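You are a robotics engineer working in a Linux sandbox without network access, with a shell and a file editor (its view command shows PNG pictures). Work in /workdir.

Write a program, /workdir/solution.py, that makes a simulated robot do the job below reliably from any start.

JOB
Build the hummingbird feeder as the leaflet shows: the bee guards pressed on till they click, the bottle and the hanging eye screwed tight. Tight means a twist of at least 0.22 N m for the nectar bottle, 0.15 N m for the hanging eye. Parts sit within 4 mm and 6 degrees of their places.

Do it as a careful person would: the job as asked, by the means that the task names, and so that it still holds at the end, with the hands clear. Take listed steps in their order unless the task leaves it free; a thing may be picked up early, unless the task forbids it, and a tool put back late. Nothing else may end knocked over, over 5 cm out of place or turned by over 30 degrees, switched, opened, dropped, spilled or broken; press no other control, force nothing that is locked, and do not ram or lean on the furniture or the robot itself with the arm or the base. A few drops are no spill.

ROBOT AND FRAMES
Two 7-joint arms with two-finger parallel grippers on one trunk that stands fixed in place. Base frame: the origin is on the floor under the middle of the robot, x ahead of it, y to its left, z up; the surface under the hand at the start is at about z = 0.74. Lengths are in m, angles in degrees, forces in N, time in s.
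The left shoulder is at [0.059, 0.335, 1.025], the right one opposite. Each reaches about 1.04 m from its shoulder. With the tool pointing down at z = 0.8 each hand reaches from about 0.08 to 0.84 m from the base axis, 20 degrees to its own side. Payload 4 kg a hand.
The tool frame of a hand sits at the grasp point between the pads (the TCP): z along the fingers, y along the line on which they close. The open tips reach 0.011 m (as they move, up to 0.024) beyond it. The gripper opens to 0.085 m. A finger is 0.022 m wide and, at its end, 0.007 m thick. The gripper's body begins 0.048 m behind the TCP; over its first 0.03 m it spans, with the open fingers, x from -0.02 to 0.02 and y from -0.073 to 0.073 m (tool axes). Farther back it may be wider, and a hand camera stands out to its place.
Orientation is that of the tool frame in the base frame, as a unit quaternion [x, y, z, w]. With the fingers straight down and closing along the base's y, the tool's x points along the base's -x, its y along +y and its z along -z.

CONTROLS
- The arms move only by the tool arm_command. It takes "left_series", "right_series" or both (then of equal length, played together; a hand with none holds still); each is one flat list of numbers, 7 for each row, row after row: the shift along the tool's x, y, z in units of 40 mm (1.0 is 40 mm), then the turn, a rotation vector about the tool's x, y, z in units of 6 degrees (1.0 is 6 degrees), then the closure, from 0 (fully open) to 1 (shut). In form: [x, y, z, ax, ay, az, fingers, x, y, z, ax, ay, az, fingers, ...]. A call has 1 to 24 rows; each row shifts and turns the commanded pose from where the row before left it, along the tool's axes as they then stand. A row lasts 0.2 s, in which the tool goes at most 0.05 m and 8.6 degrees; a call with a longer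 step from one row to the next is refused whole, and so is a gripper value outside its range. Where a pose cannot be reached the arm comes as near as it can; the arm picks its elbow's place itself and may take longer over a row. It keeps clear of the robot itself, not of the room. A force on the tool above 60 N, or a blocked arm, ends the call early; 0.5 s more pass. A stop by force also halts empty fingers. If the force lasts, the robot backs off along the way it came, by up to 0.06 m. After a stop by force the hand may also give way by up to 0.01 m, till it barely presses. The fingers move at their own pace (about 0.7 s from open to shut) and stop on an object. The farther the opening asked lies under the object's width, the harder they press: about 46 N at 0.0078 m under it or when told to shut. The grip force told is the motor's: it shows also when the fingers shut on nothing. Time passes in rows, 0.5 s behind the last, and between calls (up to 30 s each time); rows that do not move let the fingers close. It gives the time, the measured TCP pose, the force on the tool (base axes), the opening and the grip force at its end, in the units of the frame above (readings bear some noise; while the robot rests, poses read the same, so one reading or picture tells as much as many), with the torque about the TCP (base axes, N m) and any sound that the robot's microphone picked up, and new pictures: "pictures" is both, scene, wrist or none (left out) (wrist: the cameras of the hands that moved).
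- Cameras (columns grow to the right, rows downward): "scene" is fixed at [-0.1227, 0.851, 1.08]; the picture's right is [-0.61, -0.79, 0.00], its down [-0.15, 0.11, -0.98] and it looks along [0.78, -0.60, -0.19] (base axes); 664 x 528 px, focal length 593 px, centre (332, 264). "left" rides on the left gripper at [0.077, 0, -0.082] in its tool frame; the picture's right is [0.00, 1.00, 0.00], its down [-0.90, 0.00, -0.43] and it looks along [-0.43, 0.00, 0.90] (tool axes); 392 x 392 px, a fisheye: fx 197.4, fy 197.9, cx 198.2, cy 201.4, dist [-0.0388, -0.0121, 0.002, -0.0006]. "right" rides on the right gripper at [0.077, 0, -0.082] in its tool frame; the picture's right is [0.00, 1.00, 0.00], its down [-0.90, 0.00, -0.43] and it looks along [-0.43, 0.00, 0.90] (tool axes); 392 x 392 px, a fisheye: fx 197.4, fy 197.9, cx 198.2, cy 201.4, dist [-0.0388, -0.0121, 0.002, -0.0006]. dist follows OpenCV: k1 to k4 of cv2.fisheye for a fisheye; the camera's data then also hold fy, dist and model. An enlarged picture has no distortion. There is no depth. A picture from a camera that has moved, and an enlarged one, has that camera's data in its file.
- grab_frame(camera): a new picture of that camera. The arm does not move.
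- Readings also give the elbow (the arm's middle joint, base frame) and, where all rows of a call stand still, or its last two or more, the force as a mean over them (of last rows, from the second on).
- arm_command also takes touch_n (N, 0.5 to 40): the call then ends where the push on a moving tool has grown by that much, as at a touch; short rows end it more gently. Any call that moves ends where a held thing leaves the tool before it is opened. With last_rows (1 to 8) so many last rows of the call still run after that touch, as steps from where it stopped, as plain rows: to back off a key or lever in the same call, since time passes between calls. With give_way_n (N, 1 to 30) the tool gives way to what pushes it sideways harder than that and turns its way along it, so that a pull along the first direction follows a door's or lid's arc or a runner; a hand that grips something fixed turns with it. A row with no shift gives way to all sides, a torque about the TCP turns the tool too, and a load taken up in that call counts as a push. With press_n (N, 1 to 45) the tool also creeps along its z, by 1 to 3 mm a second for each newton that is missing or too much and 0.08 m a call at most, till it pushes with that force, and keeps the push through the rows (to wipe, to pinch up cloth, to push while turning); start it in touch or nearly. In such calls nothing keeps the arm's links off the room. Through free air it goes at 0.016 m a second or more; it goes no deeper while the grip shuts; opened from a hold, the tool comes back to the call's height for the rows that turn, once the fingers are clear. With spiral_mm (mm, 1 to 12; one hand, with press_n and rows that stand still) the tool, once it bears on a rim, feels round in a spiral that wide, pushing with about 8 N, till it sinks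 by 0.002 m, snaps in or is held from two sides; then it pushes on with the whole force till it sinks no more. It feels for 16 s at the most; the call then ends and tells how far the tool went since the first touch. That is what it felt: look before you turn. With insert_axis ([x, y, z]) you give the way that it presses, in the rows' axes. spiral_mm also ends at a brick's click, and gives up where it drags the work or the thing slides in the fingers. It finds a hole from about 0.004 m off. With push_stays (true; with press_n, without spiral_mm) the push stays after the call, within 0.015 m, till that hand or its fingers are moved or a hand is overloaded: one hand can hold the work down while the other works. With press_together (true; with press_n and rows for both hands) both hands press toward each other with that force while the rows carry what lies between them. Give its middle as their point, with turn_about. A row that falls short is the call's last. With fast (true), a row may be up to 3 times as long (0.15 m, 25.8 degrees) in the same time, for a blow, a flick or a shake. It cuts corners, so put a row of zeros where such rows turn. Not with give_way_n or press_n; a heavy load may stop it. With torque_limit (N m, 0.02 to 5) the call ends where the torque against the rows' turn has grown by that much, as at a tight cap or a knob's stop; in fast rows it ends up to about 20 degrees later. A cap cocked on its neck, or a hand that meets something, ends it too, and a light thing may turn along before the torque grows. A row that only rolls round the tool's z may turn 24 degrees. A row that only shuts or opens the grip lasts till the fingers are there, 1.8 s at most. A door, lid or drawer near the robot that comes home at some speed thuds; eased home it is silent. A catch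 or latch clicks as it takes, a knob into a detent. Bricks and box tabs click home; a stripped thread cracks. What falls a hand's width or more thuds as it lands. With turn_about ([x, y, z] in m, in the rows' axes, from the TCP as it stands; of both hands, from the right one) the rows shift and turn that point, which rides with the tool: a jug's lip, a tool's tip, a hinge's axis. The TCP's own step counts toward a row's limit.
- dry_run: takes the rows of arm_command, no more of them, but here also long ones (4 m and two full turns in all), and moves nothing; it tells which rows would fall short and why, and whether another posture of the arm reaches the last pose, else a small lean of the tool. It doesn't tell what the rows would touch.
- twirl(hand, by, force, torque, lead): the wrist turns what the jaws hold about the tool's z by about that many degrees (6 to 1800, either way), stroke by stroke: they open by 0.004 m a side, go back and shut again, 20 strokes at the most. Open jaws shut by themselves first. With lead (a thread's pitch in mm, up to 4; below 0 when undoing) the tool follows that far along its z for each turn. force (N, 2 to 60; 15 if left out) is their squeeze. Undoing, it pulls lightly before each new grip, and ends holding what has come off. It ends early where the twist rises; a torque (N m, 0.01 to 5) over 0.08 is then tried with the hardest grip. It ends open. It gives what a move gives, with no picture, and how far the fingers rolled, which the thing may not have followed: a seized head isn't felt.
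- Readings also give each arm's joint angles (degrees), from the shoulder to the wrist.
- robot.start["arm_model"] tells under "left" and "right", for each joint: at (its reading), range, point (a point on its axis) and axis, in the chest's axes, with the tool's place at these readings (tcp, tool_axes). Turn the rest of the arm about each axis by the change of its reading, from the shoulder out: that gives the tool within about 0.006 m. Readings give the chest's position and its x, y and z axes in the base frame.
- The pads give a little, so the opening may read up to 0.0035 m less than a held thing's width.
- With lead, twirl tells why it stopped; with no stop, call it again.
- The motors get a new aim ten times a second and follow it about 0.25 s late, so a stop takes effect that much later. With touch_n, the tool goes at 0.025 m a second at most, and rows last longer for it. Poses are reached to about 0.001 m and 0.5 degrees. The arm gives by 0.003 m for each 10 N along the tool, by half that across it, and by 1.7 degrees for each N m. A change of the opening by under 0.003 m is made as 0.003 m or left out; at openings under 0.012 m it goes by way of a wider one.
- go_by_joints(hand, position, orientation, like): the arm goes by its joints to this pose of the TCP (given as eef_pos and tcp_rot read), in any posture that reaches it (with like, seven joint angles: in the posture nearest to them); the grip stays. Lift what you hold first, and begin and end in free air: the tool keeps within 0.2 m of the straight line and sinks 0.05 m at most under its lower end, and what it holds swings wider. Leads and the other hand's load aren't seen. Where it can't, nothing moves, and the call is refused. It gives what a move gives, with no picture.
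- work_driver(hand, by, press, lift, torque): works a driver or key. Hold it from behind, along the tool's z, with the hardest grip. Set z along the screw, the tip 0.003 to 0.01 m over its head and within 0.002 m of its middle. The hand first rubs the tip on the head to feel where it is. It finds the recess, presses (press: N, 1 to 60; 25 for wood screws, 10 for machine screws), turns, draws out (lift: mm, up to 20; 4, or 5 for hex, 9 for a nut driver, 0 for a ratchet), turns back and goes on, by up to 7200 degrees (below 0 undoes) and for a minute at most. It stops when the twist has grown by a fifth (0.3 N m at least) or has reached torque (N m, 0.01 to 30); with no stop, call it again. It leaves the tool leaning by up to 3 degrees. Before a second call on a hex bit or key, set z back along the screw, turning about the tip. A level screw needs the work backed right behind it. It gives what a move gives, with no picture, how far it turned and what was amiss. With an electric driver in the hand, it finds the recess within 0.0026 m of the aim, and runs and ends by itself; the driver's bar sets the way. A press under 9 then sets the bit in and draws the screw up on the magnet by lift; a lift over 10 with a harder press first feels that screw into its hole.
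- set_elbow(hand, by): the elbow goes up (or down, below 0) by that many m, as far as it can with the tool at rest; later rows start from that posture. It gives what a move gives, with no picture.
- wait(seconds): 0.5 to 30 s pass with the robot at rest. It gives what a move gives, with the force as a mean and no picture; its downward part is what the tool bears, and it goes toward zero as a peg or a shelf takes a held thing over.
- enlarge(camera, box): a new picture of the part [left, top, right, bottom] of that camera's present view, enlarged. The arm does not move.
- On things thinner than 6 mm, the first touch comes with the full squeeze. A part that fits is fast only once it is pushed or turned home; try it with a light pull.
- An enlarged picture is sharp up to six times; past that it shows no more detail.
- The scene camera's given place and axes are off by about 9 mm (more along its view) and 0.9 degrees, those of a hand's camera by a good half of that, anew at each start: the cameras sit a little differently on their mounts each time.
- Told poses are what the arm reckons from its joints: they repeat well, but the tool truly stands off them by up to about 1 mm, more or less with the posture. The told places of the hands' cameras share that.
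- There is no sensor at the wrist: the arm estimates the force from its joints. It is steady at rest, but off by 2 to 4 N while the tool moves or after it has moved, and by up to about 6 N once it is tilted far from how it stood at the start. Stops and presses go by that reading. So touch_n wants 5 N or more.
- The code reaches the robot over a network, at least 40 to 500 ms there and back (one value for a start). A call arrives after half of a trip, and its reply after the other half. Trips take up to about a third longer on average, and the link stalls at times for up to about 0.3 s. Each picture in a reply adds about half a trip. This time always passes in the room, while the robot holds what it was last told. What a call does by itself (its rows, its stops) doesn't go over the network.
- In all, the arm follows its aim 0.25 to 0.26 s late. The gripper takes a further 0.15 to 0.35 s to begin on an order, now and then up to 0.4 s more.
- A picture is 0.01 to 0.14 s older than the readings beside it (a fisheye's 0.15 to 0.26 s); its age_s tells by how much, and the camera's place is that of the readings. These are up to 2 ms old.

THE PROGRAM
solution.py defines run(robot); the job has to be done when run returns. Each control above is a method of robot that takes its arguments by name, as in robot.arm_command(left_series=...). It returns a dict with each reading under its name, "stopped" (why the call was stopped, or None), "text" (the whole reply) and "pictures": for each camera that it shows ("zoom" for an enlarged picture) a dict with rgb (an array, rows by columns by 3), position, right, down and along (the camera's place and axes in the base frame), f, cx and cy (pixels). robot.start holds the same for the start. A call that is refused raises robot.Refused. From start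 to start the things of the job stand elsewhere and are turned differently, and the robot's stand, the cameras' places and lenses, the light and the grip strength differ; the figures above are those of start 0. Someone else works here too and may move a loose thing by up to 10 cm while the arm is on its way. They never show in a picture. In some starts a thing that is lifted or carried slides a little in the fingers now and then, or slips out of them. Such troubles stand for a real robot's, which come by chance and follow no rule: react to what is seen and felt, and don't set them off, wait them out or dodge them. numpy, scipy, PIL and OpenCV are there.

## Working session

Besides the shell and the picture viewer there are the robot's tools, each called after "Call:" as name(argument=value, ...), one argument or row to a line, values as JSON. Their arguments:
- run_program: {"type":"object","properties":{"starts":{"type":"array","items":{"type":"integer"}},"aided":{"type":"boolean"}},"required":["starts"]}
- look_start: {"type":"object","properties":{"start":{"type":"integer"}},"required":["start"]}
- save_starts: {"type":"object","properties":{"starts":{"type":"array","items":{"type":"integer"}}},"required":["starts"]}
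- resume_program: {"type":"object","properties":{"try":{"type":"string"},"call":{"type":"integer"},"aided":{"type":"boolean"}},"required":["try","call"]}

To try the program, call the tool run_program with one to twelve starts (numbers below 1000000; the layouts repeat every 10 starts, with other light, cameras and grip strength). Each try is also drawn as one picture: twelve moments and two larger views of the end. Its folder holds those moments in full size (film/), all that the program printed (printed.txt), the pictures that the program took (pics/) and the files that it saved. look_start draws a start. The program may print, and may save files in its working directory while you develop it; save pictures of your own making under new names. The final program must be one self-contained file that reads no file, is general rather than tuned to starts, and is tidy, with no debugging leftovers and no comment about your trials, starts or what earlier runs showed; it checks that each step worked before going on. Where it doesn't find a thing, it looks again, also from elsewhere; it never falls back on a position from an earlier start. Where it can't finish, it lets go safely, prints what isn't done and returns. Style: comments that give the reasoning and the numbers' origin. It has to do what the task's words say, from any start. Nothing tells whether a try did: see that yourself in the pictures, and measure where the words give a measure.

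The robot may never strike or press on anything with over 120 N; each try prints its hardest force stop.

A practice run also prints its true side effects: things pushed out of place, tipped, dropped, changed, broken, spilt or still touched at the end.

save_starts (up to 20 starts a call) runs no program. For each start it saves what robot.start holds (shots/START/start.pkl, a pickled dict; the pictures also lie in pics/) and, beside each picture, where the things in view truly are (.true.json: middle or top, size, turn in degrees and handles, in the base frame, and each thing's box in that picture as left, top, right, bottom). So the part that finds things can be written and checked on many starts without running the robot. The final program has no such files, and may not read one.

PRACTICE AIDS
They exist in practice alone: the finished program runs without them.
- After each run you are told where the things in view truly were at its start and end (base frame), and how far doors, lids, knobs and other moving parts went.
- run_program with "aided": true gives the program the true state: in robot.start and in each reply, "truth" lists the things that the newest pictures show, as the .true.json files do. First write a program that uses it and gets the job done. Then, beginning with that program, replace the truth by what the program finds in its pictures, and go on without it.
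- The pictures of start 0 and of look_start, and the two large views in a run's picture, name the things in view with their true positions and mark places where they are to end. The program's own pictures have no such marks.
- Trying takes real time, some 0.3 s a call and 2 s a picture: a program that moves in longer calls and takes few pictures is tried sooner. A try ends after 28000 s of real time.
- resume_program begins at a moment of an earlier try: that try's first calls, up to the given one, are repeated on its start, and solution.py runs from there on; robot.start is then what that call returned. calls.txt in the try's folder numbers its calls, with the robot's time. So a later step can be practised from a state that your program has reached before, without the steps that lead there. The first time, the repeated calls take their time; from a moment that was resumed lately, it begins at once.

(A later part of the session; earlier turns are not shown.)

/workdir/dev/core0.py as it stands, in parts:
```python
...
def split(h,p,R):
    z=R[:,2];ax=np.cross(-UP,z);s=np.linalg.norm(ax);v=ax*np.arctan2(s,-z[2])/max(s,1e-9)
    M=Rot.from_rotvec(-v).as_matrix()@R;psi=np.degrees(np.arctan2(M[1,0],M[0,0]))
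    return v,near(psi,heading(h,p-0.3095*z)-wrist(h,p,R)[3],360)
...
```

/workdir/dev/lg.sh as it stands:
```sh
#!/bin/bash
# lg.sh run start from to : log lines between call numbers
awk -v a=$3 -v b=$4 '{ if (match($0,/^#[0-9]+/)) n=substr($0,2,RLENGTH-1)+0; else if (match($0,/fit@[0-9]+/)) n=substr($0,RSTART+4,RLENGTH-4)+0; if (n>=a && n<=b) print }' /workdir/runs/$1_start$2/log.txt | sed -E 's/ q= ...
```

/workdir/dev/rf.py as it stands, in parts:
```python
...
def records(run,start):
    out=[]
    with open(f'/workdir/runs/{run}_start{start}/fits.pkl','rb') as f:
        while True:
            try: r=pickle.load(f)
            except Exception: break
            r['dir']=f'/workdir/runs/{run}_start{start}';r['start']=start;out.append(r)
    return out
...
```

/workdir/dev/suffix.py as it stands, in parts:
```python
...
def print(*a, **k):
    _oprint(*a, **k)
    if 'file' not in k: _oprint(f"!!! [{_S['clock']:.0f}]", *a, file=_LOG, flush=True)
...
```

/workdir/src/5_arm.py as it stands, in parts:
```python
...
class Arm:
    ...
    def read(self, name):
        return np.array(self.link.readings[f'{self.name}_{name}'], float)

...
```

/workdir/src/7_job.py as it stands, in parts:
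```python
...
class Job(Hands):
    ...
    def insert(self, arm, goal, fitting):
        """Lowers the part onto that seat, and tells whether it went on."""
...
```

```bash
cd /workdir; dev/lg.sh 012 53 455 665 215 | grep -v -E 'relax|identify' | sed -E 's/ yaw=([-0-9]+) tilt=[-0-9.]+/ y=\1/; s/ l n=[0-9]+//' | awk '/tighten>roll/{c++; if (c%3) next} {print}' | cut -c1-170
```

```text
#455 [631] let_go>glide p=707.5,180.1,852.6 y=-2 F=-2.1,1.3,0.8 Tz=-0.09 w=25.2 gf=0  
=== fit_bottle after call 455 at 631 s
   plan l nectar bottle at 537,6,812 style=(0, 0, 1) side=15 cost=0.93 -> seat 700,226,776
#457 [635] take>GO p=536.5,7.0,908.9 y=15 F=-0.9,0.5,0.5 Tz=-0.01 w=78.0 gf=0  
   plan l nectar bottle at 537,6,812 style=(0, 0, 1) side=15 cost=0.53 -> seat 700,226,776
#460 [640] take>close>feel p=536.5,5.9,848.7 y=15 F=-1.2,1.4,1.0 Tz=0.03 w=78.0 gf=0  
#461 [642] take>close>grip p=537.0,5.9,849.5 y=15 F=-1.1,0.3,3.2 Tz=-0.08 w=58.0 gf=42  
#463 [647] line_up>GO p=726.5,269.1,917.9 y=-122 F=-2.2,1.1,0.3 Tz=-0.07 w=58.0 gf=43  
   fit@464 locate RING s=0.91 n=288 c=699.5,222.7,755.0 lean=0 yaw=-147.6 moved=-0.1,-2.3,0.0 fish TRUE d=0.5,-0.3,-0.0 z=0.755 tilt=0 dyaw=-1
   fit@465 line_up CAP s=0.52 n=172 c=726.5,269.7,923.4 lean=0 yaw=-137.2 moved=-0.1,0.1,0.0 TRUE d=-0.5,-0.3,42.4 z=0.881 tilt=0 dyaw=4
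   fit@466 line_up NECK s=0.49 n=181 c=701.4,221.9,790.0 lean=0 yaw=-2.8 moved=1.8,-1.7,0.0 TRUE d=1.4,-2.1,23.0 z=0.767 tilt=0 dyaw=0
#467 [650] insert>glide p=700.3,221.1,905.2 y=-123 F=-1.4,1.3,-1.4 Tz=0.05 w=58.0 gf=42  
#468 [651] insert>glide p=702.6,222.1,902.2 y=-123 F=-1.3,1.4,-1.0 Tz=-0.06 w=58.0 gf=43  
#469 [653] insert>glide p=701.2,222.0,900.8 y=-123 F=-1.8,1.5,-0.8 Tz=0.00 w=58.0 gf=43  
#470 [654] insert>feel p=700.6,222.5,894.8 y=-123 F=-1.9,0.7,-3.0 Tz=-0.10 w=58.0 gf=42 TOUCH 
#471 [655] run_down>push p=701.2,222.2,892.7 y=-123 F=-2.5,0.5,-3.2 Tz=-0.02 w=58.0 gf=43  
#472 [656] run_down>regrip>push p=700.9,222.0,893.9 y=-123 F=-2.2,0.8,-2.3 Tz=-0.03 w=58.0 gf=43  
#473 [657] run_down>regrip>grip p=701.3,221.9,895.3 y=-123 F=-1.8,0.7,1.1 Tz=0.00 w=71.6 gf=0  
#474 [661] run_down>regrip>roll p=701.5,221.8,895.2 y=57 F=-0.5,-0.2,0.9 Tz=-0.07 w=71.6 gf=0  
#475 [663] run_down>regrip>grip p=701.1,221.5,894.8 y=57 F=-1.6,-0.3,0.5 Tz=-0.01 w=58.0 gf=42  
#476 [664] run_down>regrip>push p=701.1,221.5,894.8 y=57 F=-2.7,-0.3,4.8 Tz=0.01 w=58.0 gf=42  
#477 [666] run_down>roll p=701.5,221.0,893.3 y=-90 F=-0.6,-0.2,3.9 Tz=0.05 w=58.0 gf=42  
#478 [668] run_down>roll p=700.7,220.0,893.1 y=-131 F=-3.1,-0.9,4.8 Tz=-0.02 w=58.0 gf=43  
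#479 [669] run_down>regrip>push p=701.5,222.2,893.7 y=-131 F=-1.8,0.6,-0.6 Tz=-0.02 w=58.0 gf=43  
#480 [670] run_down>regrip>grip p=701.2,222.4,894.9 y=-131 F=-1.3,0.7,-0.5 Tz=-0.05 w=71.6 gf=0  
#481 [674] run_down>regrip>roll p=700.6,221.2,895.1 y=49 F=-2.3,0.5,-0.1 Tz=-0.09 w=71.6 gf=0  
#482 [676] run_down>regrip>grip p=700.7,221.7,895.6 y=49 F=-2.0,0.5,2.8 Tz=-0.09 w=58.0 gf=43  
#483 [677] run_down>regrip>push p=700.8,221.7,895.5 y=49 F=-2.7,0.5,6.8 Tz=-0.09 w=58.0 gf=43  
#484 [679] run_down>roll p=700.5,219.8,894.3 y=-87 F=-2.8,-2.3,6.3 Tz=0.10 w=58.0 gf=42  
#485 [681] run_down>roll p=700.1,220.2,894.0 y=-124 F=-2.7,-1.3,6.3 Tz=0.08 w=58.0 gf=42  
#486 [682] run_down>regrip>push p=700.9,221.1,894.6 y=-123 F=-0.3,0.6,-1.3 Tz=-0.04 w=58.0 gf=42  
#487 [685] run_down>regrip>grip p=701.0,222.3,895.2 y=-123 F=-1.2,0.5,0.4 Tz=-0.03 w=71.6 gf=0  
#488 [688] run_down>regrip>roll p=700.5,221.7,895.0 y=57 F=-1.0,1.2,1.1 Tz=-0.15 w=71.6 gf=0  
#489 [690] run_down>regrip>grip p=700.5,221.9,895.4 y=56 F=-1.2,1.6,1.0 Tz=-0.13 w=58.0 gf=42  
#490 [691] run_down>regrip>push p=700.5,221.9,895.3 y=56 F=-1.8,1.6,5.3 Tz=-0.13 w=58.0 gf=42  
#491 [694] run_down>roll p=702.3,220.4,894.2 y=-86 F=-1.0,-1.2,2.9 Tz=0.00 w=58.0 gf=42  
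#492 [695] run_down>roll p=701.9,220.5,893.8 y=-127 F=-0.8,-0.4,4.0 Tz=-0.01 w=58.0 gf=42  
#493 [697] run_down>regrip>push p=701.0,222.2,894.3 y=-127 F=-1.0,1.3,-0.4 Tz=0.00 w=58.0 gf=42  
#494 [699] run_down>regrip>grip p=701.1,222.0,894.4 y=-127 F=-1.4,0.5,0.1 Tz=-0.06 w=71.6 gf=0  
#495 [702] run_down>regrip>roll p=701.1,221.8,895.1 y=53 F=-0.6,-0.3,-0.3 Tz=-0.11 w=71.6 gf=0  
#496 [704] run_down>regrip>grip p=701.1,221.9,895.5 y=53 F=-0.7,-0.2,2.5 Tz=-0.09 w=58.0 gf=43  
#497 [705] run_down>regrip>push p=701.1,221.9,895.5 y=53 F=-1.6,-0.1,6.5 Tz=-0.08 w=58.0 gf=43  
#498 [708] run_down>roll p=700.5,219.0,894.5 y=-63 F=-4.1,-1.3,6.3 Tz=-0.03 w=58.0 gf=43  
   fit@499 locate RING s=0.56 n=473 c=699.0,220.4,755.0 lean=0 yaw=-165.5 moved=-0.6,-2.4,0.0 TRUE d=1.0,0.4,-0.0 z=0.755 tilt=0 dyaw=-1
#500 [710] run_down>roll p=700.2,219.7,894.0 y=-93 F=-2.6,-2.4,7.6 Tz=0.13 w=58.0 gf=42  
   fit@501 locate RING s=0.64 n=465 c=699.1,221.4,755.0 lean=0 yaw=-164.9 moved=0.2,1.1,0.0 TRUE d=0.1,0.4,-0.0 z=0.755 tilt=0 dyaw=1
#502 [712] run_down>roll p=700.2,220.5,893.8 y=-123 F=-2.5,0.5,5.4 Tz=0.00 w=58.0 gf=43  
   fit@503 locate RING s=0.65 n=457 c=700.3,221.6,755.0 lean=0 yaw=-166.3 moved=1.2,0.2,0.0 TRUE d=0.3,-0.4,-0.0 z=0.755 tilt=0 dyaw=1
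#504 [714] run_down>regrip>push p=700.0,221.5,894.0 y=-123 F=-2.2,0.7,0.7 Tz=-0.06 w=58.0 gf=43  
#505 [715] run_down>regrip>grip p=701.3,222.4,895.2 y=-123 F=-1.1,0.5,0.8 Tz=-0.06 w=71.6 gf=0  
#506 [719] run_down>regrip>roll p=701.0,221.6,895.4 y=57 F=-1.2,0.4,-0.9 Tz=-0.11 w=71.6 gf=0  
#507 [721] run_down>regrip>grip p=701.1,221.6,895.5 y=57 F=-1.4,0.0,-1.1 Tz=-0.15 w=58.0 gf=42  
#508 [722] run_down>regrip>push p=701.1,221.6,895.4 y=57 F=-2.2,0.1,3.2 Tz=-0.14 w=58.0 gf=42  
#509 [724] run_down>roll p=701.6,221.7,895.3 y=27 F=-0.9,0.0,4.2 Tz=0.09 w=58.0 gf=43  
   fit@510 locate RING s=0.61 n=481 c=704.2,223.6,755.0 lean=0 yaw=-173.6 moved=3.9,2.0,0.0 TRUE d=1.2,1.6,-0.0 z=0.755 tilt=0 dyaw=0
#511 [726] run_down>roll p=701.2,221.5,895.4 y=-3 F=-0.8,0.8,6.8 Tz=0.14 w=58.0 gf=42  
   fit@512 locate RING s=0.62 n=474 c=704.0,221.9,755.0 lean=0 yaw=157.1 moved=-0.2,-1.6,0.0 TRUE d=1.0,0.9,-0.0 z=0.755 tilt=0 dyaw=0
#514 [733] hold_feeder>close>GO r n=22 p=640.4,147.3,817.6 y=50 F=-1.4,0.9,-3.4 Tz=-0.17 w=27.6 gf=0 | oF=-2.3,1.4,6.7 oTz=0.05 ow=58.0  
#515 [735] hold_feeder>close>feel r n=9 p=666.5,176.6,805.7 y=51 F=-1.0,1.8,-3.2 Tz=-0.25 w=27.6 gf=0 | oF=-2.3,1.6,6.5 oTz=0.04 ow=58.0  
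#516 [737] hold_feeder>close>grip r n=1 p=666.1,176.6,805.8 y=51 F=-1.1,1.9,-3.1 Tz=-0.19 w=15.2 gf=43 | oF=-1.7,1.6,6.6 oTz=0.03 ow=58.0  
#519 [740] tighten>roll p=702.5,218.9,895.4 y=-18 F=2.0,-2.3,3.5 Tz=0.40 w=58.0 gf=43 | oF=-6.7,3.6,-1.9 oTz=-0.01 ow=15.2  
#522 [742] tighten>roll p=703.2,216.9,895.8 y=-27 F=3.0,-5.5,4.6 Tz=0.54 w=58.0 gf=43 | oF=-8.6,6.0,-2.8 oTz=-0.02 ow=15.2  
#525 [745] tighten>roll p=703.3,215.4,896.3 y=-32 F=4.6,-6.2,5.3 Tz=0.62 w=58.0 gf=42 | oF=-8.9,7.3,-1.2 oTz=0.07 ow=15.2  
#528 [748] tighten>roll p=703.3,214.4,897.0 y=-38 F=4.0,-8.2,6.6 Tz=0.50 w=58.0 gf=43 | oF=-8.2,11.3,-0.1 oTz=0.04 ow=15.2  
#530 [751] let_go>grip p=704.7,211.6,898.5 y=-38 F=-0.8,0.8,0.5 Tz=-0.12 w=71.6 gf=0 | oF=-0.4,0.4,-4.8 oTz=-0.17 ow=15.2  
#531 [752] let_go>glide p=703.3,214.4,940.1 y=-38 F=-0.9,1.0,0.6 Tz=-0.07 w=71.6 gf=0 | oF=-1.8,0.7,-5.0 oTz=-0.23 ow=15.2  
#533 [754] let_go>grip r n=1 p=666.5,176.5,805.9 y=50 F=-1.3,1.5,-5.2 Tz=-0.25 w=28.0 gf=0  
#534 [756] let_go>glide r n=2 p=642.0,147.7,819.6 y=50 F=0.2,2.1,-4.3 Tz=-0.21 w=28.0 gf=0  
!!! [756] nectar bottle: it is tight, but not down on its seat
#536 [761] recover>overlook>travel>park>go>glide r n=21 p=400.5,-560.7,1000.1 y=-20 F=0.1,0.9,-1.4 Tz=-0.04 w=28.0 gf=0  
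#538 [763] recover>overlook>GO p=624.4,174.8,932.3 y=-58 F=-1.3,-0.4,1.0 Tz=0.00 w=71.6 gf=0  
   fit@539 locate RING s=0.10 n=438 c=695.7,220.0,755.0 lean=0 yaw=132.3 moved=-8.3,-2.0,0.0 TRUE d=-21.3,18.0,-0.0 z=0.755 tilt=0 dyaw=5
#541 [768] recover>overlook>track>go>glide p=677.2,205.4,958.6 y=30 F=-2.2,-0.1,1.3 Tz=-0.23 w=71.6 gf=0  
   fit@542 locate RING s=0.97 n=235 c=717.9,203.0,755.0 lean=0 yaw=127.1 moved=13.9,-18.9,0.0 TRUE d=0.9,1.0,-0.0 z=0.755 tilt=0 dyaw=0
   fit@543 locate RING s=0.55 n=618 c=717.6,202.8,755.0 lean=0 yaw=127.0 moved=-0.3,-0.2,0.0 TRUE d=0.6,0.8,-0.0 z=0.755 tilt=0 dyaw=-0
   PARTS 16 moa(562,91) eye(673,-125/105)
=== fit_bottle after call 545 at 768 s
#547 [772] draw_near>GO p=688.7,188.2,931.2 y=29 F=-1.8,1.8,-0.8 Tz=-0.27 w=71.6 gf=0  
   fit@548 locate RING s=0.59 n=665 c=718.0,202.6,755.0 lean=0 yaw=127.0 moved=0.4,-0.3,0.0 TRUE d=1.0,0.6,-0.0 z=0.755 tilt=0 dyaw=0
#550 [777] draw_near>hold_feeder>close>GO p=649.8,171.0,846.9 y=24 F=0.5,0.4,1.8 Tz=-0.28 w=77.6 gf=0  
#551 [780] draw_near>hold_feeder>close>feel p=713.9,199.7,832.6 y=24 F=0.8,0.8,2.7 Tz=-0.25 w=77.6 gf=0  
#552 [782] draw_near>hold_feeder>close>grip p=714.0,200.4,832.8 y=24 F=-0.1,1.0,1.8 Tz=-0.30 w=57.2 gf=43  
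#553 [784] draw_near>glide p=699.6,202.3,832.8 y=24 F=0.4,1.1,1.4 Tz=-0.35 w=57.2 gf=42  
#555 [786] draw_near>let_go>grip p=699.5,202.8,832.7 y=24 F=0.3,1.6,1.5 Tz=-0.33 w=78.0 gf=0  
#556 [787] draw_near>let_go>glide p=634.6,172.6,845.9 y=25 F=0.0,0.0,1.6 Tz=-0.16 w=78.0 gf=0  
   fit@557 locate RING s=0.52 n=157 c=706.9,206.4,755.0 lean=0 yaw=126.0 moved=3.7,0.9,0.0 TRUE d=3.9,2.4,-0.0 z=0.755 tilt=0 dyaw=-1
   plan l nectar bottle at 708,206,848 style=(0, 0, 1) side=-129 cost=1.25 -> table 
#559 [794] take>GO p=704.5,205.9,944.4 y=-123 F=-1.3,1.1,-1.4 Tz=0.02 w=78.0 gf=0  
#560 [795] take>GO p=707.5,206.5,945.5 y=-129 F=-1.8,0.7,-0.3 Tz=0.02 w=78.0 gf=0  
   fit@561 locate RING s=0.62 n=546 c=702.7,204.3,755.0 lean=0 yaw=127.0 moved=-4.2,-2.1,0.0 TRUE d=-0.3,0.3,-0.0 z=0.755 tilt=0 dyaw=-0
   fit@563 confirm CAP s=0.87 n=60 c=703.2,203.8,891.0 lean=0 yaw=157.1 moved=-0.4,-0.5,0.0 TRUE d=-0.8,-0.2,43.0 z=0.848 tilt=0 dyaw=32
   plan l nectar bottle at 703,204,848 style=(0, 0, 1) side=-128 cost=0.72 -> table 
#564 [797] take>close>GO p=702.8,204.3,944.9 y=-128 F=-1.2,0.2,-0.5 Tz=0.02 w=78.0 gf=0  
#565 [801] take>close>feel p=703.9,202.9,884.9 y=-128 F=-2.2,1.9,0.7 Tz=-0.06 w=78.0 gf=0  
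#566 [803] take>close>grip p=704.3,203.3,885.7 y=-128 F=-2.0,1.7,0.3 Tz=-0.04 w=58.0 gf=43  
#567 [804] run_down>push p=704.4,203.3,885.7 y=-128 F=-3.1,1.9,4.5 Tz=-0.04 w=58.0 gf=43  
   fit@568 locate RING s=0.60 n=449 c=703.4,203.9,755.0 lean=0 yaw=126.7 moved=0.7,-0.4,0.0 TRUE d=0.4,-0.1,-0.0 z=0.755 tilt=0 dyaw=-0
#569 [805] run_down>regrip>push p=704.4,203.3,885.7 y=-128 F=-1.9,1.7,0.7 Tz=-0.04 w=58.0 gf=43  
#570 [807] run_down>regrip>grip p=704.4,203.3,885.7 y=-128 F=-2.1,1.7,0.3 Tz=-0.03 w=71.6 gf=0  
#571 [810] run_down>regrip>roll p=704.5,203.5,885.8 y=52 F=-2.3,0.4,-0.2 Tz=-0.02 w=71.6 gf=0  
#572 [813] run_down>regrip>grip p=704.4,203.7,885.6 y=52 F=-2.2,0.5,0.2 Tz=-0.01 w=58.0 gf=42  
#573 [814] run_down>regrip>push p=704.5,203.7,885.6 y=52 F=-3.1,0.6,4.3 Tz=0.01 w=58.0 gf=43  
#574 [816] run_down>roll p=704.7,203.0,885.6 y=22 F=-0.7,1.4,3.8 Tz=-0.09 w=58.0 gf=43  
   fit@575 locate RING s=0.66 n=468 c=704.8,204.5,755.0 lean=0 yaw=97.7 moved=1.4,0.6,0.0 TRUE d=0.8,0.5,-0.0 z=0.755 tilt=0 dyaw=-0
#577 [821] hold_feeder>close>GO r n=21 p=657.5,119.1,818.2 y=62 F=-0.5,2.6,-3.0 Tz=-0.18 w=28.0 gf=0 | oF=-1.0,0.9,3.8 oTz=-0.09 ow=58.0  
#578 [824] hold_feeder>close>feel r n=9 p=678.2,150.4,805.4 y=62 F=-0.8,2.2,-2.2 Tz=-0.24 w=28.0 gf=0 | oF=-1.1,1.2,3.9 oTz=-0.13 ow=58.0  
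#579 [826] hold_feeder>close>grip r n=1 p=677.0,150.7,805.3 y=62 F=-4.0,3.8,-1.6 Tz=-0.31 w=15.2 gf=42 | oF=-0.5,1.1,3.9 oTz=-0.10 ow=58.0  
#582 [828] tighten>roll p=707.2,200.6,885.9 y=8 F=4.6,-2.6,2.0 Tz=0.47 w=58.0 gf=43 | oF=-9.3,4.9,-0.7 oTz=-0.03 ow=15.2  
#585 [831] tighten>roll p=708.3,197.0,887.3 y=-7 F=7.0,-6.2,2.2 Tz=0.68 w=58.0 gf=42 | oF=-13.0,7.5,-0.5 oTz=0.03 ow=15.2  
#588 [834] tighten>roll p=708.2,195.3,888.2 y=-13 F=8.0,-9.1,3.1 Tz=0.67 w=58.0 gf=43 | oF=-13.0,9.2,0.5 oTz=0.08 ow=15.2  
#591 [837] tighten>roll p=708.2,193.8,888.9 y=-19 F=8.4,-9.5,5.8 Tz=0.72 w=58.0 gf=43 | oF=-14.7,10.0,1.7 oTz=0.02 ow=15.2  
#594 [840] tighten>roll p=708.4,192.2,889.6 y=-25 F=8.6,-11.8,6.3 Tz=0.82 w=58.0 gf=43 | oF=-14.8,13.4,0.7 oTz=-0.06 ow=15.2  
#596 [843] let_go>grip p=712.2,187.4,891.0 y=-25 F=-1.6,1.4,-0.6 Tz=-0.09 w=71.6 gf=0 | oF=-0.5,0.1,-5.2 oTz=-0.21 ow=15.2  
#597 [844] let_go>glide p=709.4,192.0,930.8 y=-25 F=-1.6,0.5,0.3 Tz=-0.04 w=71.6 gf=0 | oF=0.0,2.2,-5.5 oTz=-0.21 ow=15.2  
#599 [846] let_go>grip r n=1 p=679.2,148.9,805.1 y=63 F=-2.0,0.9,-2.5 Tz=-0.45 w=28.0 gf=0  
#600 [848] let_go>glide r n=2 p=661.9,116.0,818.8 y=63 F=-0.2,1.4,-3.3 Tz=-0.14 w=28.0 gf=0  
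!!! [848] nectar bottle: it is tight, but not down on its seat
#602 [853] recover>overlook>travel>park>go>glide r n=20 p=398.4,-561.4,998.6 y=-20 F=0.9,0.6,-0.3 Tz=-0.11 w=28.0 gf=0  
#604 [857] recover>overlook>GO p=571.7,148.2,909.5 y=-20 F=-0.3,1.0,1.3 Tz=-0.26 w=71.6 gf=0  
   fit@605 locate RING s=0.08 n=463 c=713.3,200.1,755.0 lean=0 yaw=72.9 moved=8.5,-4.4,0.0 TRUE d=-14.7,25.1,-0.0 z=0.755 tilt=0 dyaw=19
#607 [862] recover>overlook>track>go>glide p=676.7,189.1,959.3 y=29 F=-2.1,1.5,0.3 Tz=-0.26 w=71.6 gf=0  
   fit@608 locate RING s=0.92 n=226 c=728.0,176.3,755.0 lean=0 yaw=126.0 moved=23.2,-28.2,0.0 TRUE d=0.0,1.3,-0.0 z=0.755 tilt=0 dyaw=0
   fit@609 locate RING s=0.62 n=576 c=727.6,176.1,755.0 lean=0 yaw=126.0 moved=-0.5,-0.2,0.0 TRUE d=-0.4,1.1,-0.0 z=0.755 tilt=0 dyaw=-0
   PARTS 16 moa(562,91) eye(673,-125/105)
=== fit_bottle after call 611 at 862 s
#612 [865] draw_near>travel>park>go>glide r n=2 p=400.9,-559.4,999.5 y=-20 F=0.5,-0.2,0.9 Tz=-0.10 w=28.0 gf=0  
#613 draw_near>travel>go>reaches DRY 'left hand would fall short: row 13 (row 13: joint 7 at its end (1 is at the shoulder); short by 0.003 m and 7.0 degrees; another pos
#615 [868] draw_near>GO p=460.3,329.6,1049.7 y=0 F=-1.4,0.7,-0.3 Tz=-0.12 w=71.6 gf=0  
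#616 [879] draw_near>travel>go>jump p=460.2,329.8,1049.7 y=0 F=-1.1,1.1,0.4 Tz=-0.06 w=71.6 gf=0  
#618 [882] draw_near>GO p=708.5,202.5,931.1 y=-53 F=-0.9,1.3,0.9 Tz=-0.06 w=71.6 gf=0  
   fit@619 locate RING s=0.57 n=662 c=729.0,175.3,755.0 lean=0 yaw=126.2 moved=1.4,-0.8,0.0 TRUE d=1.0,0.3,-0.0 z=0.755 tilt=0 dyaw=0
#621 [887] draw_near>hold_feeder>close>GO p=654.7,161.1,846.5 y=10 F=-0.1,0.7,1.7 Tz=-0.26 w=77.6 gf=0  
#622 [891] draw_near>hold_feeder>close>feel p=725.1,174.5,833.7 y=9 F=-0.4,1.1,1.7 Tz=-0.41 w=77.6 gf=0  
#623 [893] draw_near>hold_feeder>close>grip p=725.1,174.9,834.2 y=11 F=-1.1,0.9,2.4 Tz=-0.38 w=57.6 gf=42  
#624 [895] draw_near>glide p=694.1,181.8,834.3 y=11 F=0.3,2.2,2.5 Tz=-0.33 w=57.6 gf=42  
#626 [897] draw_near>let_go>grip p=694.2,181.6,834.4 y=11 F=0.7,1.7,2.6 Tz=-0.36 w=78.0 gf=0  
#627 [898] draw_near>let_go>glide p=623.0,168.9,846.8 y=11 F=0.4,0.1,1.5 Tz=-0.19 w=78.0 gf=0  
   fit@628 locate RING s=0.56 n=157 c=701.7,183.7,755.0 lean=0 yaw=126.5 moved=3.5,1.1,0.0 TRUE d=4.7,1.7,-0.0 z=0.755 tilt=0 dyaw=1
   plan l nectar bottle at 703,184,848 style=(0, 0, 1) side=34 cost=1.19 -> table 
#630 [903] take>GO p=702.4,184.2,945.0 y=34 F=-1.7,2.6,-0.1 Tz=0.01 w=78.0 gf=0  
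   fit@631 locate RING s=0.55 n=538 c=697.8,183.0,755.0 lean=0 yaw=126.4 moved=-3.9,-0.8,0.0 TRUE d=0.8,1.0,-0.0 z=0.755 tilt=0 dyaw=0
   fit@633 confirm CAP s=0.79 n=61 c=699.2,182.5,891.0 lean=0 yaw=18.8 moved=0.5,-0.5,0.0 TRUE d=1.2,0.5,43.0 z=0.848 tilt=0 dyaw=-31
   plan l nectar bottle at 699,183,848 style=(0, 0, 1) side=34 cost=0.73 -> table 
#634 [906] take>close>GO p=699.9,181.9,945.1 y=34 F=-2.5,1.5,-0.7 Tz=-0.02 w=78.0 gf=0  
#635 [910] take>close>feel p=699.6,183.2,884.9 y=33 F=-1.9,1.2,0.3 Tz=0.10 w=78.0 gf=0  
#636 [912] take>close>grip p=699.4,182.9,885.6 y=33 F=-1.5,1.5,-1.2 Tz=0.02 w=58.0 gf=43  
#637 [913] run_down>push p=699.5,182.9,885.5 y=33 F=-2.7,1.8,3.4 Tz=0.02 w=58.0 gf=42  
   fit@638 locate RING s=0.60 n=460 c=698.0,183.3,755.0 lean=0 yaw=126.3 moved=0.2,0.4,0.0 TRUE d=1.0,1.3,-0.0 z=0.755 tilt=0 dyaw=0
#639 [915] run_down>roll p=699.5,182.5,885.5 y=3 F=-1.6,-0.1,4.5 Tz=-0.10 w=58.0 gf=43  
   fit@640 locate RING s=0.66 n=457 c=697.8,184.1,755.0 lean=0 yaw=97.3 moved=-0.2,0.8,0.0 TRUE d=0.8,1.1,-0.0 z=0.755 tilt=0 dyaw=0
#642 [921] hold_feeder>close>GO r n=21 p=654.2,96.6,820.3 y=61 F=-0.6,1.6,-3.4 Tz=-0.17 w=28.0 gf=0 | oF=-1.5,-0.2,4.2 oTz=-0.12 ow=58.0  
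#643 [924] hold_feeder>close>feel r n=9 p=670.4,131.1,804.7 y=63 F=-1.0,2.2,-3.9 Tz=-0.32 w=28.0 gf=0 | oF=-1.9,-0.2,4.7 oTz=-0.13 ow=58.0  
#644 [925] hold_feeder>close>grip r n=1 p=669.5,131.1,805.0 y=63 F=-3.2,3.1,-4.4 Tz=-0.25 w=15.2 gf=42 | oF=-1.6,-0.4,4.5 oTz=-0.09 ow=58.0  
#647 [928] tighten>roll p=701.7,180.0,885.6 y=-10 F=5.7,-3.4,3.3 Tz=0.46 w=58.0 gf=43 | oF=-9.2,5.3,-1.9 oTz=-0.18 ow=15.2  
#650 [931] tighten>roll p=702.8,178.4,886.3 y=-17 F=5.5,-4.3,3.7 Tz=0.57 w=58.0 gf=42 | oF=-9.7,5.8,-2.4 oTz=-0.08 ow=15.2  
#653 [934] tighten>roll p=702.8,177.5,887.0 y=-22 F=6.8,-7.0,2.7 Tz=0.70 w=58.0 gf=42 | oF=-11.6,7.1,0.0 oTz=-0.12 ow=15.2  
#656 [937] tighten>roll p=702.8,176.1,887.6 y=-28 F=6.4,-7.8,4.7 Tz=0.68 w=58.0 gf=43 | oF=-10.7,8.4,1.1 oTz=0.18 ow=15.2  
#659 [940] tighten>roll p=703.0,174.0,888.1 y=-34 F=6.9,-9.4,5.0 Tz=0.91 w=58.0 gf=43 | oF=-12.9,9.4,0.8 oTz=0.05 ow=15.2  
#661 [943] let_go>grip p=705.8,171.6,889.6 y=-34 F=-1.3,0.9,0.0 Tz=-0.08 w=71.6 gf=0 | oF=-1.3,1.5,-5.1 oTz=-0.33 ow=15.2  
#662 [944] let_go>glide p=702.7,174.8,929.3 y=-34 F=-1.3,0.7,-0.3 Tz=0.03 w=71.6 gf=0 | oF=-1.6,1.8,-4.7 oTz=-0.31 ow=15.2  
#664 [946] let_go>grip r n=1 p=670.3,130.4,804.5 y=64 F=-1.3,2.0,-3.0 Tz=-0.31 w=28.0 gf=0  
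#665 [948] let_go>glide r n=2 p=652.2,96.8,818.2 y=64 F=-0.9,1.8,-4.6 Tz=-0.20 w=28.0 gf=0  
=== fit_moat after call 665 at 948 s
   plan l ant moat at 562,91,750 style=(28, 0, 1) side=-45 cost=0.40 -> seat 699,184,891
```

```bash
cd /workdir; cat > dev/tight.py <<'E'
import re,sys,glob,numpy as np
for d in sorted(glob.glob(f'runs/{sys.argv[1]}_start*')):
    L=open(d+'/log.txt').read().split('\n');cur=None
    def g(l,k): return np.array([float(x) for x in re.search(r' '+k+r'=([-0-9.,]+)',l).group(1).split(',')])
    for l in L:
        if 'hold_feeder>close>grip' in l and ' r ' in l and 'oF=' in l:
            rp,rF,rT=g(l,'p')/1e3,g(l,'F'),g(l,'T');l0=(g(l,'oF'),g(l,'oT'));cur=[];kind='eye' if 'fit_eye' in l else 'bot'
        elif cur is not None and 'tighten' in l and '>roll' in l and 'regrip' not in l:
            p=g(l,'p')/1e3;dF=g(l,'oF')-rF;h=-(g(l,'oT')-rT)[2]-np.cross(rp-p,dF)[2]
            cur.append((g(l,'yaw')[0],g(l,'T')[2],h,np.hypot(*(g(l,'F')-l0[0])[:2]),g(l,'F')[2],p[2]*1e3))
        elif cur and 'let_go>grip' in l:
            a=np.array(cur);print(d[-2:],kind,'Tz0',l0[1][2],'after',g(l,'T')[2],'deg',round(((a[0,0]-a[-1,0])%360)),'dz %.1f'%(a[-1,5]-a[0,5]),'Fz %.0f'%a[-1,4])
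            print('   T ',' '.join(f'{x*100:3.0f}' for x in a[:,1]));print('   H ',' '.join(f'{x*100:3.0f}' for x in a[:,2]))
            if kind=='bot':print('   F ',' '.join(f'{x:3.0f}' for x in a[:,3]))
            cur=None
E
python3 dev/tight.py 012
```

```text
50 bot Tz0 0.12 after 0.11 deg 17 dz 0.4 Fz 3
   T   36  29  50  51  50  66  54
   H   13  42  33  39  49  37  41
   F    2   6   7   8   9   9  11
50 eye Tz0 0.18 after 0.18 deg 12 dz -0.1 Fz 7
   T   37  47  53  47  44  19  49  46  48  39  42  58  56  60  53  59  58
   H    9  18  19  19  17  -6  16  28  10   2 -12  40  22  17   8  15  31
52 bot Tz0 -0.11 after 0.13 deg 23 dz 0.5 Fz 4
   T   24  28  37  36  44  44  44  51  54  58
   H    9  16  43  48  45  35  40  51  62  31
   F    3   4   6   7   8   9  10   8  11  11
52 eye Tz0 -0.02 after -0.27 deg 38 dz -0.4 Fz 7
   T    7   6  -1   1  -2  -1   3   5   5  -1   2  11  17  23  21  18  22  20  15  22  26  31  37  29  18  30  33  32  33  24  31  34  38  34  32  26  41  31  44  36  42
   H   -0  -2  -6   2  10  15  10  14  16   7  16  15  19  18  21  25  34  20  19  25  24  28  33  32  12  38  26  26  35  29  25  24  39  21  21  19  61  37  50  29  19
53 bot Tz0 0.03 after -0.12 deg 30 dz 1.7 Fz 7
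   T   19  20  40  52  57  54  56  72  62  67  64  50
   H   15  11  12  25  24  28  25  23  24  41  37  39
   F    2   5   5   6   7   9   9  10  10  10  10  11
53 bot Tz0 -0.1 after -0.09 deg 42 dz 4.1 Fz 6
   T   29  35  47  36  61  68  85  72  67  74  75  72  71  80  82
   H   -4  12   2   1   6  19  24  22  18  17  34  32  44  31  50
   F    4   6   6   9  10  10  12  13  13  13  14  14  14  14  16
53 bot Tz0 -0.09 after -0.08 deg 33 dz 2.8 Fz 5
   T   40  47  46  53  56  57  65  74  70  74  76  68  73  81  91
   H    7  18  29  33  32  23  29  36  39  28  19   8  33  31  33
   F    4   5   8   8   8   8   9   9  11  11  12  11  12  12  12
53 eye Tz0 0.12 after 0.02 deg 17 dz -0.1 Fz 6
   T   19  26  27  34  37  23  32  30  38  31  19  24  48  41  48  39  37  39  52  49
   H   -1  -5  -1  22  17  -8  11   2  48  35  12   1  28  19  46   8  33  13  48  38
54 bot Tz0 0.13 after 0.04 deg 57 dz 0.3 Fz 3
   T   17   8   8  18   6  19   3   9  10  33  41  49  52  55  63
   H    6   7   3   4  12   6  10  11  20   8  60  54  50  54  50
   F    0   1   2   1   1   2   1   2   2   2   5   5   5   5   7
54 eye Tz0 0.01 after 0.1 deg 7 dz 0.0 Fz 9
   T   24  31  31  40  35  30  36  36  33  39  32  43  41
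   H   31  29  21  71  38  53  67  49  30  72  46  76  62
55 bot Tz0 0.16 after 0.04 deg 28 dz 1.2 Fz 4
   T   28  51  51  81  70  55  72  86  97
   H   18   5  11  12   3  -8  23  26  33
   F    4   5   8   7   8   9  11  12  12
55 bot Tz0 0.04 after 0.04 deg 18 dz 0.8 Fz 7
   T   18  36  36  40  48  53  72
   H    8  32  28  47  35  55  65
   F    3   4   6   6   7   7   8
55 eye Tz0 0.15 after -0.03 deg 6 dz 0.0 Fz 6
   T   29  21  31  29  29  30  29  31  32  40  37  43  45
   H   31  34  46  24  36  42  61  47  46  51  25  51  62
56 bot Tz0 -0.27 after 0.06 deg 36 dz 1.6 Fz 3
   T    3  -4  15  30  54  64  63  65  73  72  83  75
   H  -23 -16   2  10   7   0   5   7  16  21  23  19
   F    2   4   6   7  10   9  10  11  11  12  14  14
56 eye Tz0 0.0 after 0.06 deg 10 dz -0.1 Fz 8
   T   19  33  34  24  38  31  38  40  34  32  34  44  44
   H    6  18  27  17  53  19  42  45  11  11  13  57  65
```

```bash
cd /workdir; grep -h -o "heard[^']*" runs/012_start5*/log.txt | sort | uniq -c; dev/lg.sh 012 52 505 600 215 | grep -v -E 'relax|identify|regrip' | sed -E 's/ l n=[0-9]+//' | cut -c1-170; python3 - <<'E'
import sys;sys.path.insert(0,'/workdir/dev')
from rf import *
for r in records('012',52):
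    if r['n']>520 and r['truth']:
        T={t['name']:t for t in r['truth']}
        if 'ant moat' in T and 'feeder base' in T: print(r['n'],[T[k]['centre'] for k in ('feeder base','ant moat')],T['ant moat']['tilt'],T['ant moat']['yaw'],T['feeder base']['yaw'])
E
```

```text
     40 heard: snap
#505 [798] let_go>glide r n=2 p=668.1,166.9,818.4 yaw=71 tilt=69.8 F=-2.2,4.9,0.2 Tz=-0.38 w=28.4 gf=0  
=== fit_moat after call 505 at 798 s
   plan l ant moat at 730,-224,750 style=(36, 0, 1) side=-45 cost=1.13 -> seat 701,261,891
#507 [804] take>travel>park>go>glide r n=21 p=401.9,-559.9,999.8 yaw=-20 tilt=0.4 F=-2.0,1.8,-0.9 Tz=0.03 w=28.4 gf=0  
#509 [809] take>GO p=723.2,-220.7,828.2 yaw=-45 tilt=35.8 F=1.2,-1.1,1.4 Tz=-0.02 w=69.2 gf=0  
   plan l ant moat at 731,-224,750 style=(36, 0, 1) side=-45 cost=0.74 -> seat 701,261,891
#512 [812] take>close>GO p=726.8,-218.9,827.2 yaw=-45 tilt=36.0 F=1.4,0.0,2.5 Tz=-0.02 w=69.2 gf=0  
#513 [816] take>close>feel p=725.9,-219.4,768.1 yaw=-45 tilt=36.1 F=1.4,-1.1,1.0 Tz=0.01 w=69.2 gf=0  
#514 [818] take>close>grip p=725.5,-219.6,768.3 yaw=-45 tilt=36.1 F=0.9,-0.3,0.9 Tz=-0.07 w=52.8 gf=18  
#516 [822] line_up>GO p=661.3,289.5,957.1 yaw=-38 tilt=36.1 F=1.6,0.1,2.0 Tz=-0.22 w=52.8 gf=18  
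   fit@517 locate RING s=0.68 n=418 c=715.3,252.1,755.0 lean=0 yaw=-127.9 moved=14.7,-7.6,0.0 TRUE d=1.3,0.1,0.0 z=0.755 tilt=0 dyaw=0
#519 [825] line_up>GO p=681.1,283.6,958.8 yaw=-41 tilt=36.1 F=0.5,0.8,2.2 Tz=-0.12 w=52.8 gf=19  
   fit@520 locate RING s=0.74 n=362 c=715.3,252.1,755.0 lean=0 yaw=-127.9 moved=0.0,-0.0,0.0 TRUE d=1.3,0.1,0.0 z=0.755 tilt=0 dyaw=0
   fit@521 line_up MOAT s=0.50 n=457 c=686.3,279.4,940.5 lean=0 yaw=3.8 moved=0.3,0.1,0.0 TRUE d=0.3,0.4,0.5 z=0.94 tilt=0 dyaw=-32
   fit@522 line_up STUD s=0.91 n=43 c=715.0,253.5,916.0 lean=0 yaw=-56.5 moved=-0.7,0.6,0.0 TRUE d=-0.0,1.5,68.0 z=0.848 tilt=0 dyaw=7
#523 [829] insert>glide p=709.3,257.4,954.3 yaw=-42 tilt=36.2 F=1.6,0.4,1.5 Tz=-0.10 w=52.8 gf=18  
#524 [831] insert>glide p=709.4,257.4,952.0 yaw=-42 tilt=36.2 F=1.4,-0.8,1.1 Tz=-0.03 w=52.8 gf=18  
#525 [832] insert>glide p=710.3,257.4,951.0 yaw=-42 tilt=36.2 F=1.0,-0.6,0.8 Tz=-0.02 w=52.8 gf=18  
#526 [835] insert>feel p=710.5,257.8,919.7 yaw=-42 tilt=36.1 F=0.9,-0.9,2.7 Tz=0.10 w=52.8 gf=18 TOUCH 
#528 [837] let_go>grip p=710.3,258.1,919.8 yaw=-41 tilt=35.8 F=1.0,-1.4,1.4 Tz=0.08 w=70.0 gf=0  
#529 [840] let_go>glide p=710.2,258.1,958.9 yaw=-41 tilt=35.8 F=1.8,-0.7,2.9 Tz=-0.13 w=69.6 gf=0  
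   fit@530 locate RING s=0.72 n=615 c=714.6,253.0,755.0 lean=0 yaw=-128.0 moved=-0.7,1.0,0.0 TRUE d=0.6,1.0,0.0 z=0.755 tilt=0 dyaw=-0
   fit@531 check MOAT s=0.61 n=469 c=715.7,253.9,901.0 lean=0 yaw=3.4 moved=0.7,0.1,0.0 TRUE d=-0.3,0.9,0.0 z=0.901 tilt=0 dyaw=-33
=== fit_eye after call 531 at 840 s
   plan l hanging eye at 637,-258,747 style=(45, 0, 0) side=-63 cost=6.12 -> table 585,23,753
#533 [847] take>GO p=636.1,-254.7,826.7 yaw=-63 tilt=45.2 F=1.4,-2.1,0.8 Tz=0.08 w=47.6 gf=0  
   fit@535 confirm EYE s=0.81 n=327 c=637.6,-257.5,747.4 lean=105 yaw=115.9 moved=1.1,0.6,0.0 TRUE d=0.6,1.5,-0.6 z=0.748 tilt=105 dyaw=-35
   plan l hanging eye at 638,-257,747 style=(45, 0, 0) side=-64 cost=5.71 -> table 585,23,753
#536 [852] take>close>feel p=637.0,-255.1,766.1 yaw=-64 tilt=44.9 F=2.1,-1.1,1.8 Tz=-0.14 w=47.6 gf=0  
#537 [854] take>close>grip p=637.4,-255.3,770.1 yaw=-64 tilt=45.0 F=2.0,-0.1,4.3 Tz=-0.19 w=24.4 gf=6  
!!! [854] hanging eye: the fingers missed the hanging eye
#539 [857] recover>free>let_go>grip p=637.2,-255.0,770.4 yaw=-64 tilt=44.8 F=2.7,-1.0,0.0 Tz=-0.16 w=47.2 gf=0  
#540 [858] recover>free>let_go>glide p=623.1,-225.0,803.5 yaw=-64 tilt=44.7 F=2.3,-0.6,0.8 Tz=-0.18 w=47.2 gf=0  
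#542 [865] recover>overlook>travel>park>go>glide p=400.8,559.8,998.4 yaw=20 tilt=0.3 F=1.9,0.6,-0.1 Tz=-0.01 w=47.2 gf=0  
#544 [869] recover>overlook>GO r n=13 p=660.8,-228.3,931.6 yaw=48 tilt=4.8 F=-1.8,1.5,-1.4 Tz=-0.19 w=28.4 gf=0  
   PARTS 16 eye(638,-257/105)
=== fit_eye after call 546 at 869 s
   plan l hanging eye at 638,-257,747 style=(45, 0, 0) side=-64 cost=6.40 -> table 555,-37,753
#548 [876] take>travel>park>go>glide r n=13 p=398.7,-560.0,999.3 yaw=-20 tilt=-0.2 F=-0.3,1.6,-1.1 Tz=-0.06 w=28.4 gf=0  
#550 [882] take>GO p=638.4,-255.1,827.6 yaw=-64 tilt=44.9 F=1.7,-2.4,0.8 Tz=0.07 w=47.2 gf=0  
   fit@552 confirm EYE s=0.78 n=324 c=641.0,-263.4,747.4 lean=105 yaw=121.7 moved=1.6,-7.0,0.0 TRUE d=1.0,1.6,-0.6 z=0.748 tilt=105 dyaw=-35
   plan l hanging eye at 641,-263,747 style=(45, 0, 0) side=-58 cost=5.87 -> table 585,23,753
#553 [885] take>close>GO p=640.4,-261.3,826.7 yaw=-58 tilt=45.1 F=1.3,-1.4,0.4 Tz=-0.26 w=47.2 gf=0  
#554 [889] take>close>feel p=639.5,-261.4,765.3 yaw=-58 tilt=45.2 F=2.0,-2.5,1.9 Tz=-0.19 w=47.2 gf=0  
#555 [890] take>close>grip p=639.3,-261.4,765.5 yaw=-59 tilt=45.1 F=2.0,-2.3,2.9 Tz=-0.17 w=30.0 gf=18  
#557 [894] set_down>GO p=593.2,6.8,779.4 yaw=-60 tilt=45.2 F=1.8,0.2,0.9 Tz=-0.32 w=30.0 gf=18  
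#558 [896] set_down>feel p=594.0,7.3,765.9 yaw=-60 tilt=45.1 F=2.1,-1.3,2.5 Tz=-0.30 w=30.0 gf=18 TOUCH 
#560 [899] set_down>let_go>grip p=593.9,7.0,765.9 yaw=-61 tilt=45.1 F=2.2,-1.6,2.3 Tz=-0.32 w=48.0 gf=0  
#561 [900] set_down>let_go>glide p=577.6,35.4,799.2 yaw=-60 tilt=45.1 F=1.6,-1.7,1.0 Tz=-0.12 w=47.6 gf=0  
   plan r hanging eye at 595,5,747 style=(57, 0, 1) side=120 cost=2.06 -> table 595,-25,740
#563 [906] take>travel>park>go>glide p=400.4,561.9,1000.4 yaw=20 tilt=-0.1 F=2.4,-0.6,2.1 Tz=0.01 w=48.0 gf=0  
#565 [912] take>GO r n=23 p=603.6,-10.6,822.1 yaw=120 tilt=57.0 F=-4.7,3.1,-0.5 Tz=-0.23 w=48.4 gf=0  
   fit@567 confirm EYE s=0.75 n=315 c=594.4,5.2,747.4 lean=105 yaw=120.4 moved=0.5,-0.7,0.0 TRUE d=-1.6,1.2,-0.6 z=0.748 tilt=105 dyaw=-36
   plan r hanging eye at 594,5,747 style=(57, 0, 1) side=120 cost=1.41 -> table 595,-25,740
#568 [917] take>close>feel r n=12 p=603.7,-10.8,763.9 yaw=120 tilt=57.0 F=-4.3,2.1,-0.7 Tz=-0.22 w=48.0 gf=0  
#569 [919] take>close>grip r n=1 p=603.8,-11.0,764.6 yaw=120 tilt=57.0 F=-4.1,2.4,-0.9 Tz=-0.15 w=29.6 gf=18  
#571 [924] set_down>GO r n=19 p=578.6,-12.5,790.2 yaw=140 tilt=-48.2 F=1.8,-1.1,-2.0 Tz=0.13 w=29.6 gf=19  
#572 [926] set_down>feel r n=5 p=579.6,-10.9,775.1 yaw=139 tilt=-47.8 F=-0.4,-0.4,-0.8 Tz=0.21 w=29.6 gf=18 TOUCH 
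#574 [929] set_down>let_go>grip r n=1 p=580.1,-10.0,775.4 yaw=139 tilt=-47.8 F=2.3,0.4,-1.3 Tz=-0.06 w=47.6 gf=0  
#575 [930] set_down>let_go>glide r n=2 p=553.5,12.4,807.3 yaw=139 tilt=-47.8 F=2.8,-1.5,-2.8 Tz=0.06 w=47.6 gf=0  
   plan l hanging eye at 595,-25,761 style=(0, 0, 1) side=-130 cost=1.73 -> seat 715,254,911
#577 [937] take>travel>park>go>glide r n=24 p=399.3,-560.8,998.6 yaw=-20 tilt=-0.2 F=-1.8,2.4,-1.1 Tz=-0.05 w=47.6 gf=0  
#578 [938] take>travel>park>go>glide r n=1 p=399.4,-560.5,998.6 yaw=-20 tilt=-0.2 F=-2.1,2.6,-1.2 Tz=-0.03 w=47.6 gf=0  
#580 [944] take>GO p=594.7,-25.8,841.7 yaw=-130 tilt=0.2 F=1.7,0.5,-0.2 Tz=-0.12 w=24.0 gf=0  
   plan l hanging eye at 597,-20,761 style=(0, 0, 1) side=-127 cost=1.11 -> seat 715,254,911
#583 [948] take>close>GO p=597.3,-20.0,843.0 yaw=-128 tilt=-0.1 F=0.6,-1.8,-0.9 Tz=-0.11 w=23.6 gf=0  
#584 [952] take>close>feel p=597.1,-19.9,780.9 yaw=-128 tilt=-0.1 F=1.0,0.9,-0.1 Tz=0.02 w=24.0 gf=0  
#585 [953] take>close>grip p=597.2,-20.0,781.0 yaw=-128 tilt=-0.1 F=1.0,0.9,0.0 Tz=0.02 w=6.0 gf=39  
#587 [958] line_up>GO p=697.0,263.0,970.3 yaw=-27 tilt=-0.2 F=1.6,0.1,0.3 Tz=0.09 w=6.0 gf=38  
   fit@588 locate RING s=0.69 n=536 c=714.3,252.4,755.0 lean=0 yaw=-127.6 moved=-0.3,-0.7,0.0 TRUE d=0.3,0.4,0.0 z=0.755 tilt=0 dyaw=0
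   fit@589 line_up EYE s=0.55 n=142 c=697.7,263.1,950.8 lean=0 yaw=60.2 moved=0.5,0.1,0.0 TRUE d=-0.3,1.1,-1.2 z=0.952 tilt=0 dyaw=-3
   fit@590 line_up STUD s=1.00 n=46 c=715.9,252.5,916.0 lean=0 yaw=-56.2 moved=1.3,-0.7,0.0 TRUE d=0.9,0.5,68.0 z=0.848 tilt=0 dyaw=7
#591 [962] insert>glide p=715.3,252.3,967.2 yaw=-23 tilt=-0.0 F=1.1,0.2,-0.4 Tz=-0.13 w=6.0 gf=39  
#592 [963] insert>glide p=715.2,252.3,964.4 yaw=-23 tilt=-0.0 F=0.7,1.0,1.1 Tz=-0.19 w=6.0 gf=39  
#593 [965] insert>glide p=715.3,252.4,963.5 yaw=-23 tilt=-0.2 F=0.7,0.9,1.6 Tz=-0.11 w=6.0 gf=39  
#594 [967] insert>feel p=715.4,253.1,956.0 yaw=-23 tilt=-0.1 F=1.1,1.0,1.7 Tz=-0.16 w=6.0 gf=39 TOUCH 
#595 [968] run_down>push p=715.4,253.1,956.0 yaw=-23 tilt=-0.1 F=0.7,1.0,5.3 Tz=-0.16 w=6.0 gf=39  
#596 [971] run_down>roll p=715.9,252.6,955.8 yaw=-107 tilt=-0.0 F=2.5,0.9,5.9 Tz=0.08 w=6.0 gf=39  
521 [[0.715, 0.252, 0.767], [0.686, 0.279, 0.94]] 0 -18.0 32.0
522 [[0.715, 0.252, 0.767], [0.686, 0.279, 0.94]] 0 -18.0 32.0
530 [[0.715, 0.252, 0.767], [0.716, 0.253, 0.901]] 0 -18.0 32.0
531 [[0.715, 0.252, 0.767], [0.716, 0.253, 0.901]] 0 -18.0 32.0
535 [[0.715, 0.252, 0.767], [0.716, 0.253, 0.901]] 0 -18.0 32.0
552 [[0.715, 0.252, 0.767], [0.716, 0.253, 0.901]] 0 -18.0 32.0
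567 [[0.715, 0.252, 0.767], [0.716, 0.253, 0.901]] 0 -18.0 32.0
582 [[0.715, 0.252, 0.767], [0.716, 0.253, 0.901]] 0 -18.0 32.0
582 [[0.715, 0.252, 0.767], [0.716, 0.253, 0.901]] 0 -18.0 32.0
588 [[0.715, 0.252, 0.767], [0.716, 0.253, 0.901]] 0 -18.0 32.0
589 [[0.715, 0.252, 0.767], [0.716, 0.253, 0.901]] 0 -18.0 32.0
590 [[0.715, 0.252, 0.767], [0.716, 0.253, 0.901]] 0 -18.0 32.0
645 [[0.716, 0.252, 0.767], [0.717, 0.256, 0.901]] 0 -20.0 30.0
647 [[0.716, 0.252, 0.767], [0.718, 0.256, 0.901]] 0 -20.0 30.0
649 [[0.716, 0.252, 0.767], [0.717, 0.256, 0.901]] 0 -20.0 30.0
651 [[0.716, 0.252, 0.767], [0.718, 0.256, 0.901]] 0 -20.0 30.0
653 [[0.716, 0.252, 0.767], [0.718, 0.255, 0.901]] 0 -42.0 8.0
659 [[0.716, 0.252, 0.767], [0.718, 0.255, 0.901]] 1 -43.0 8.0
```

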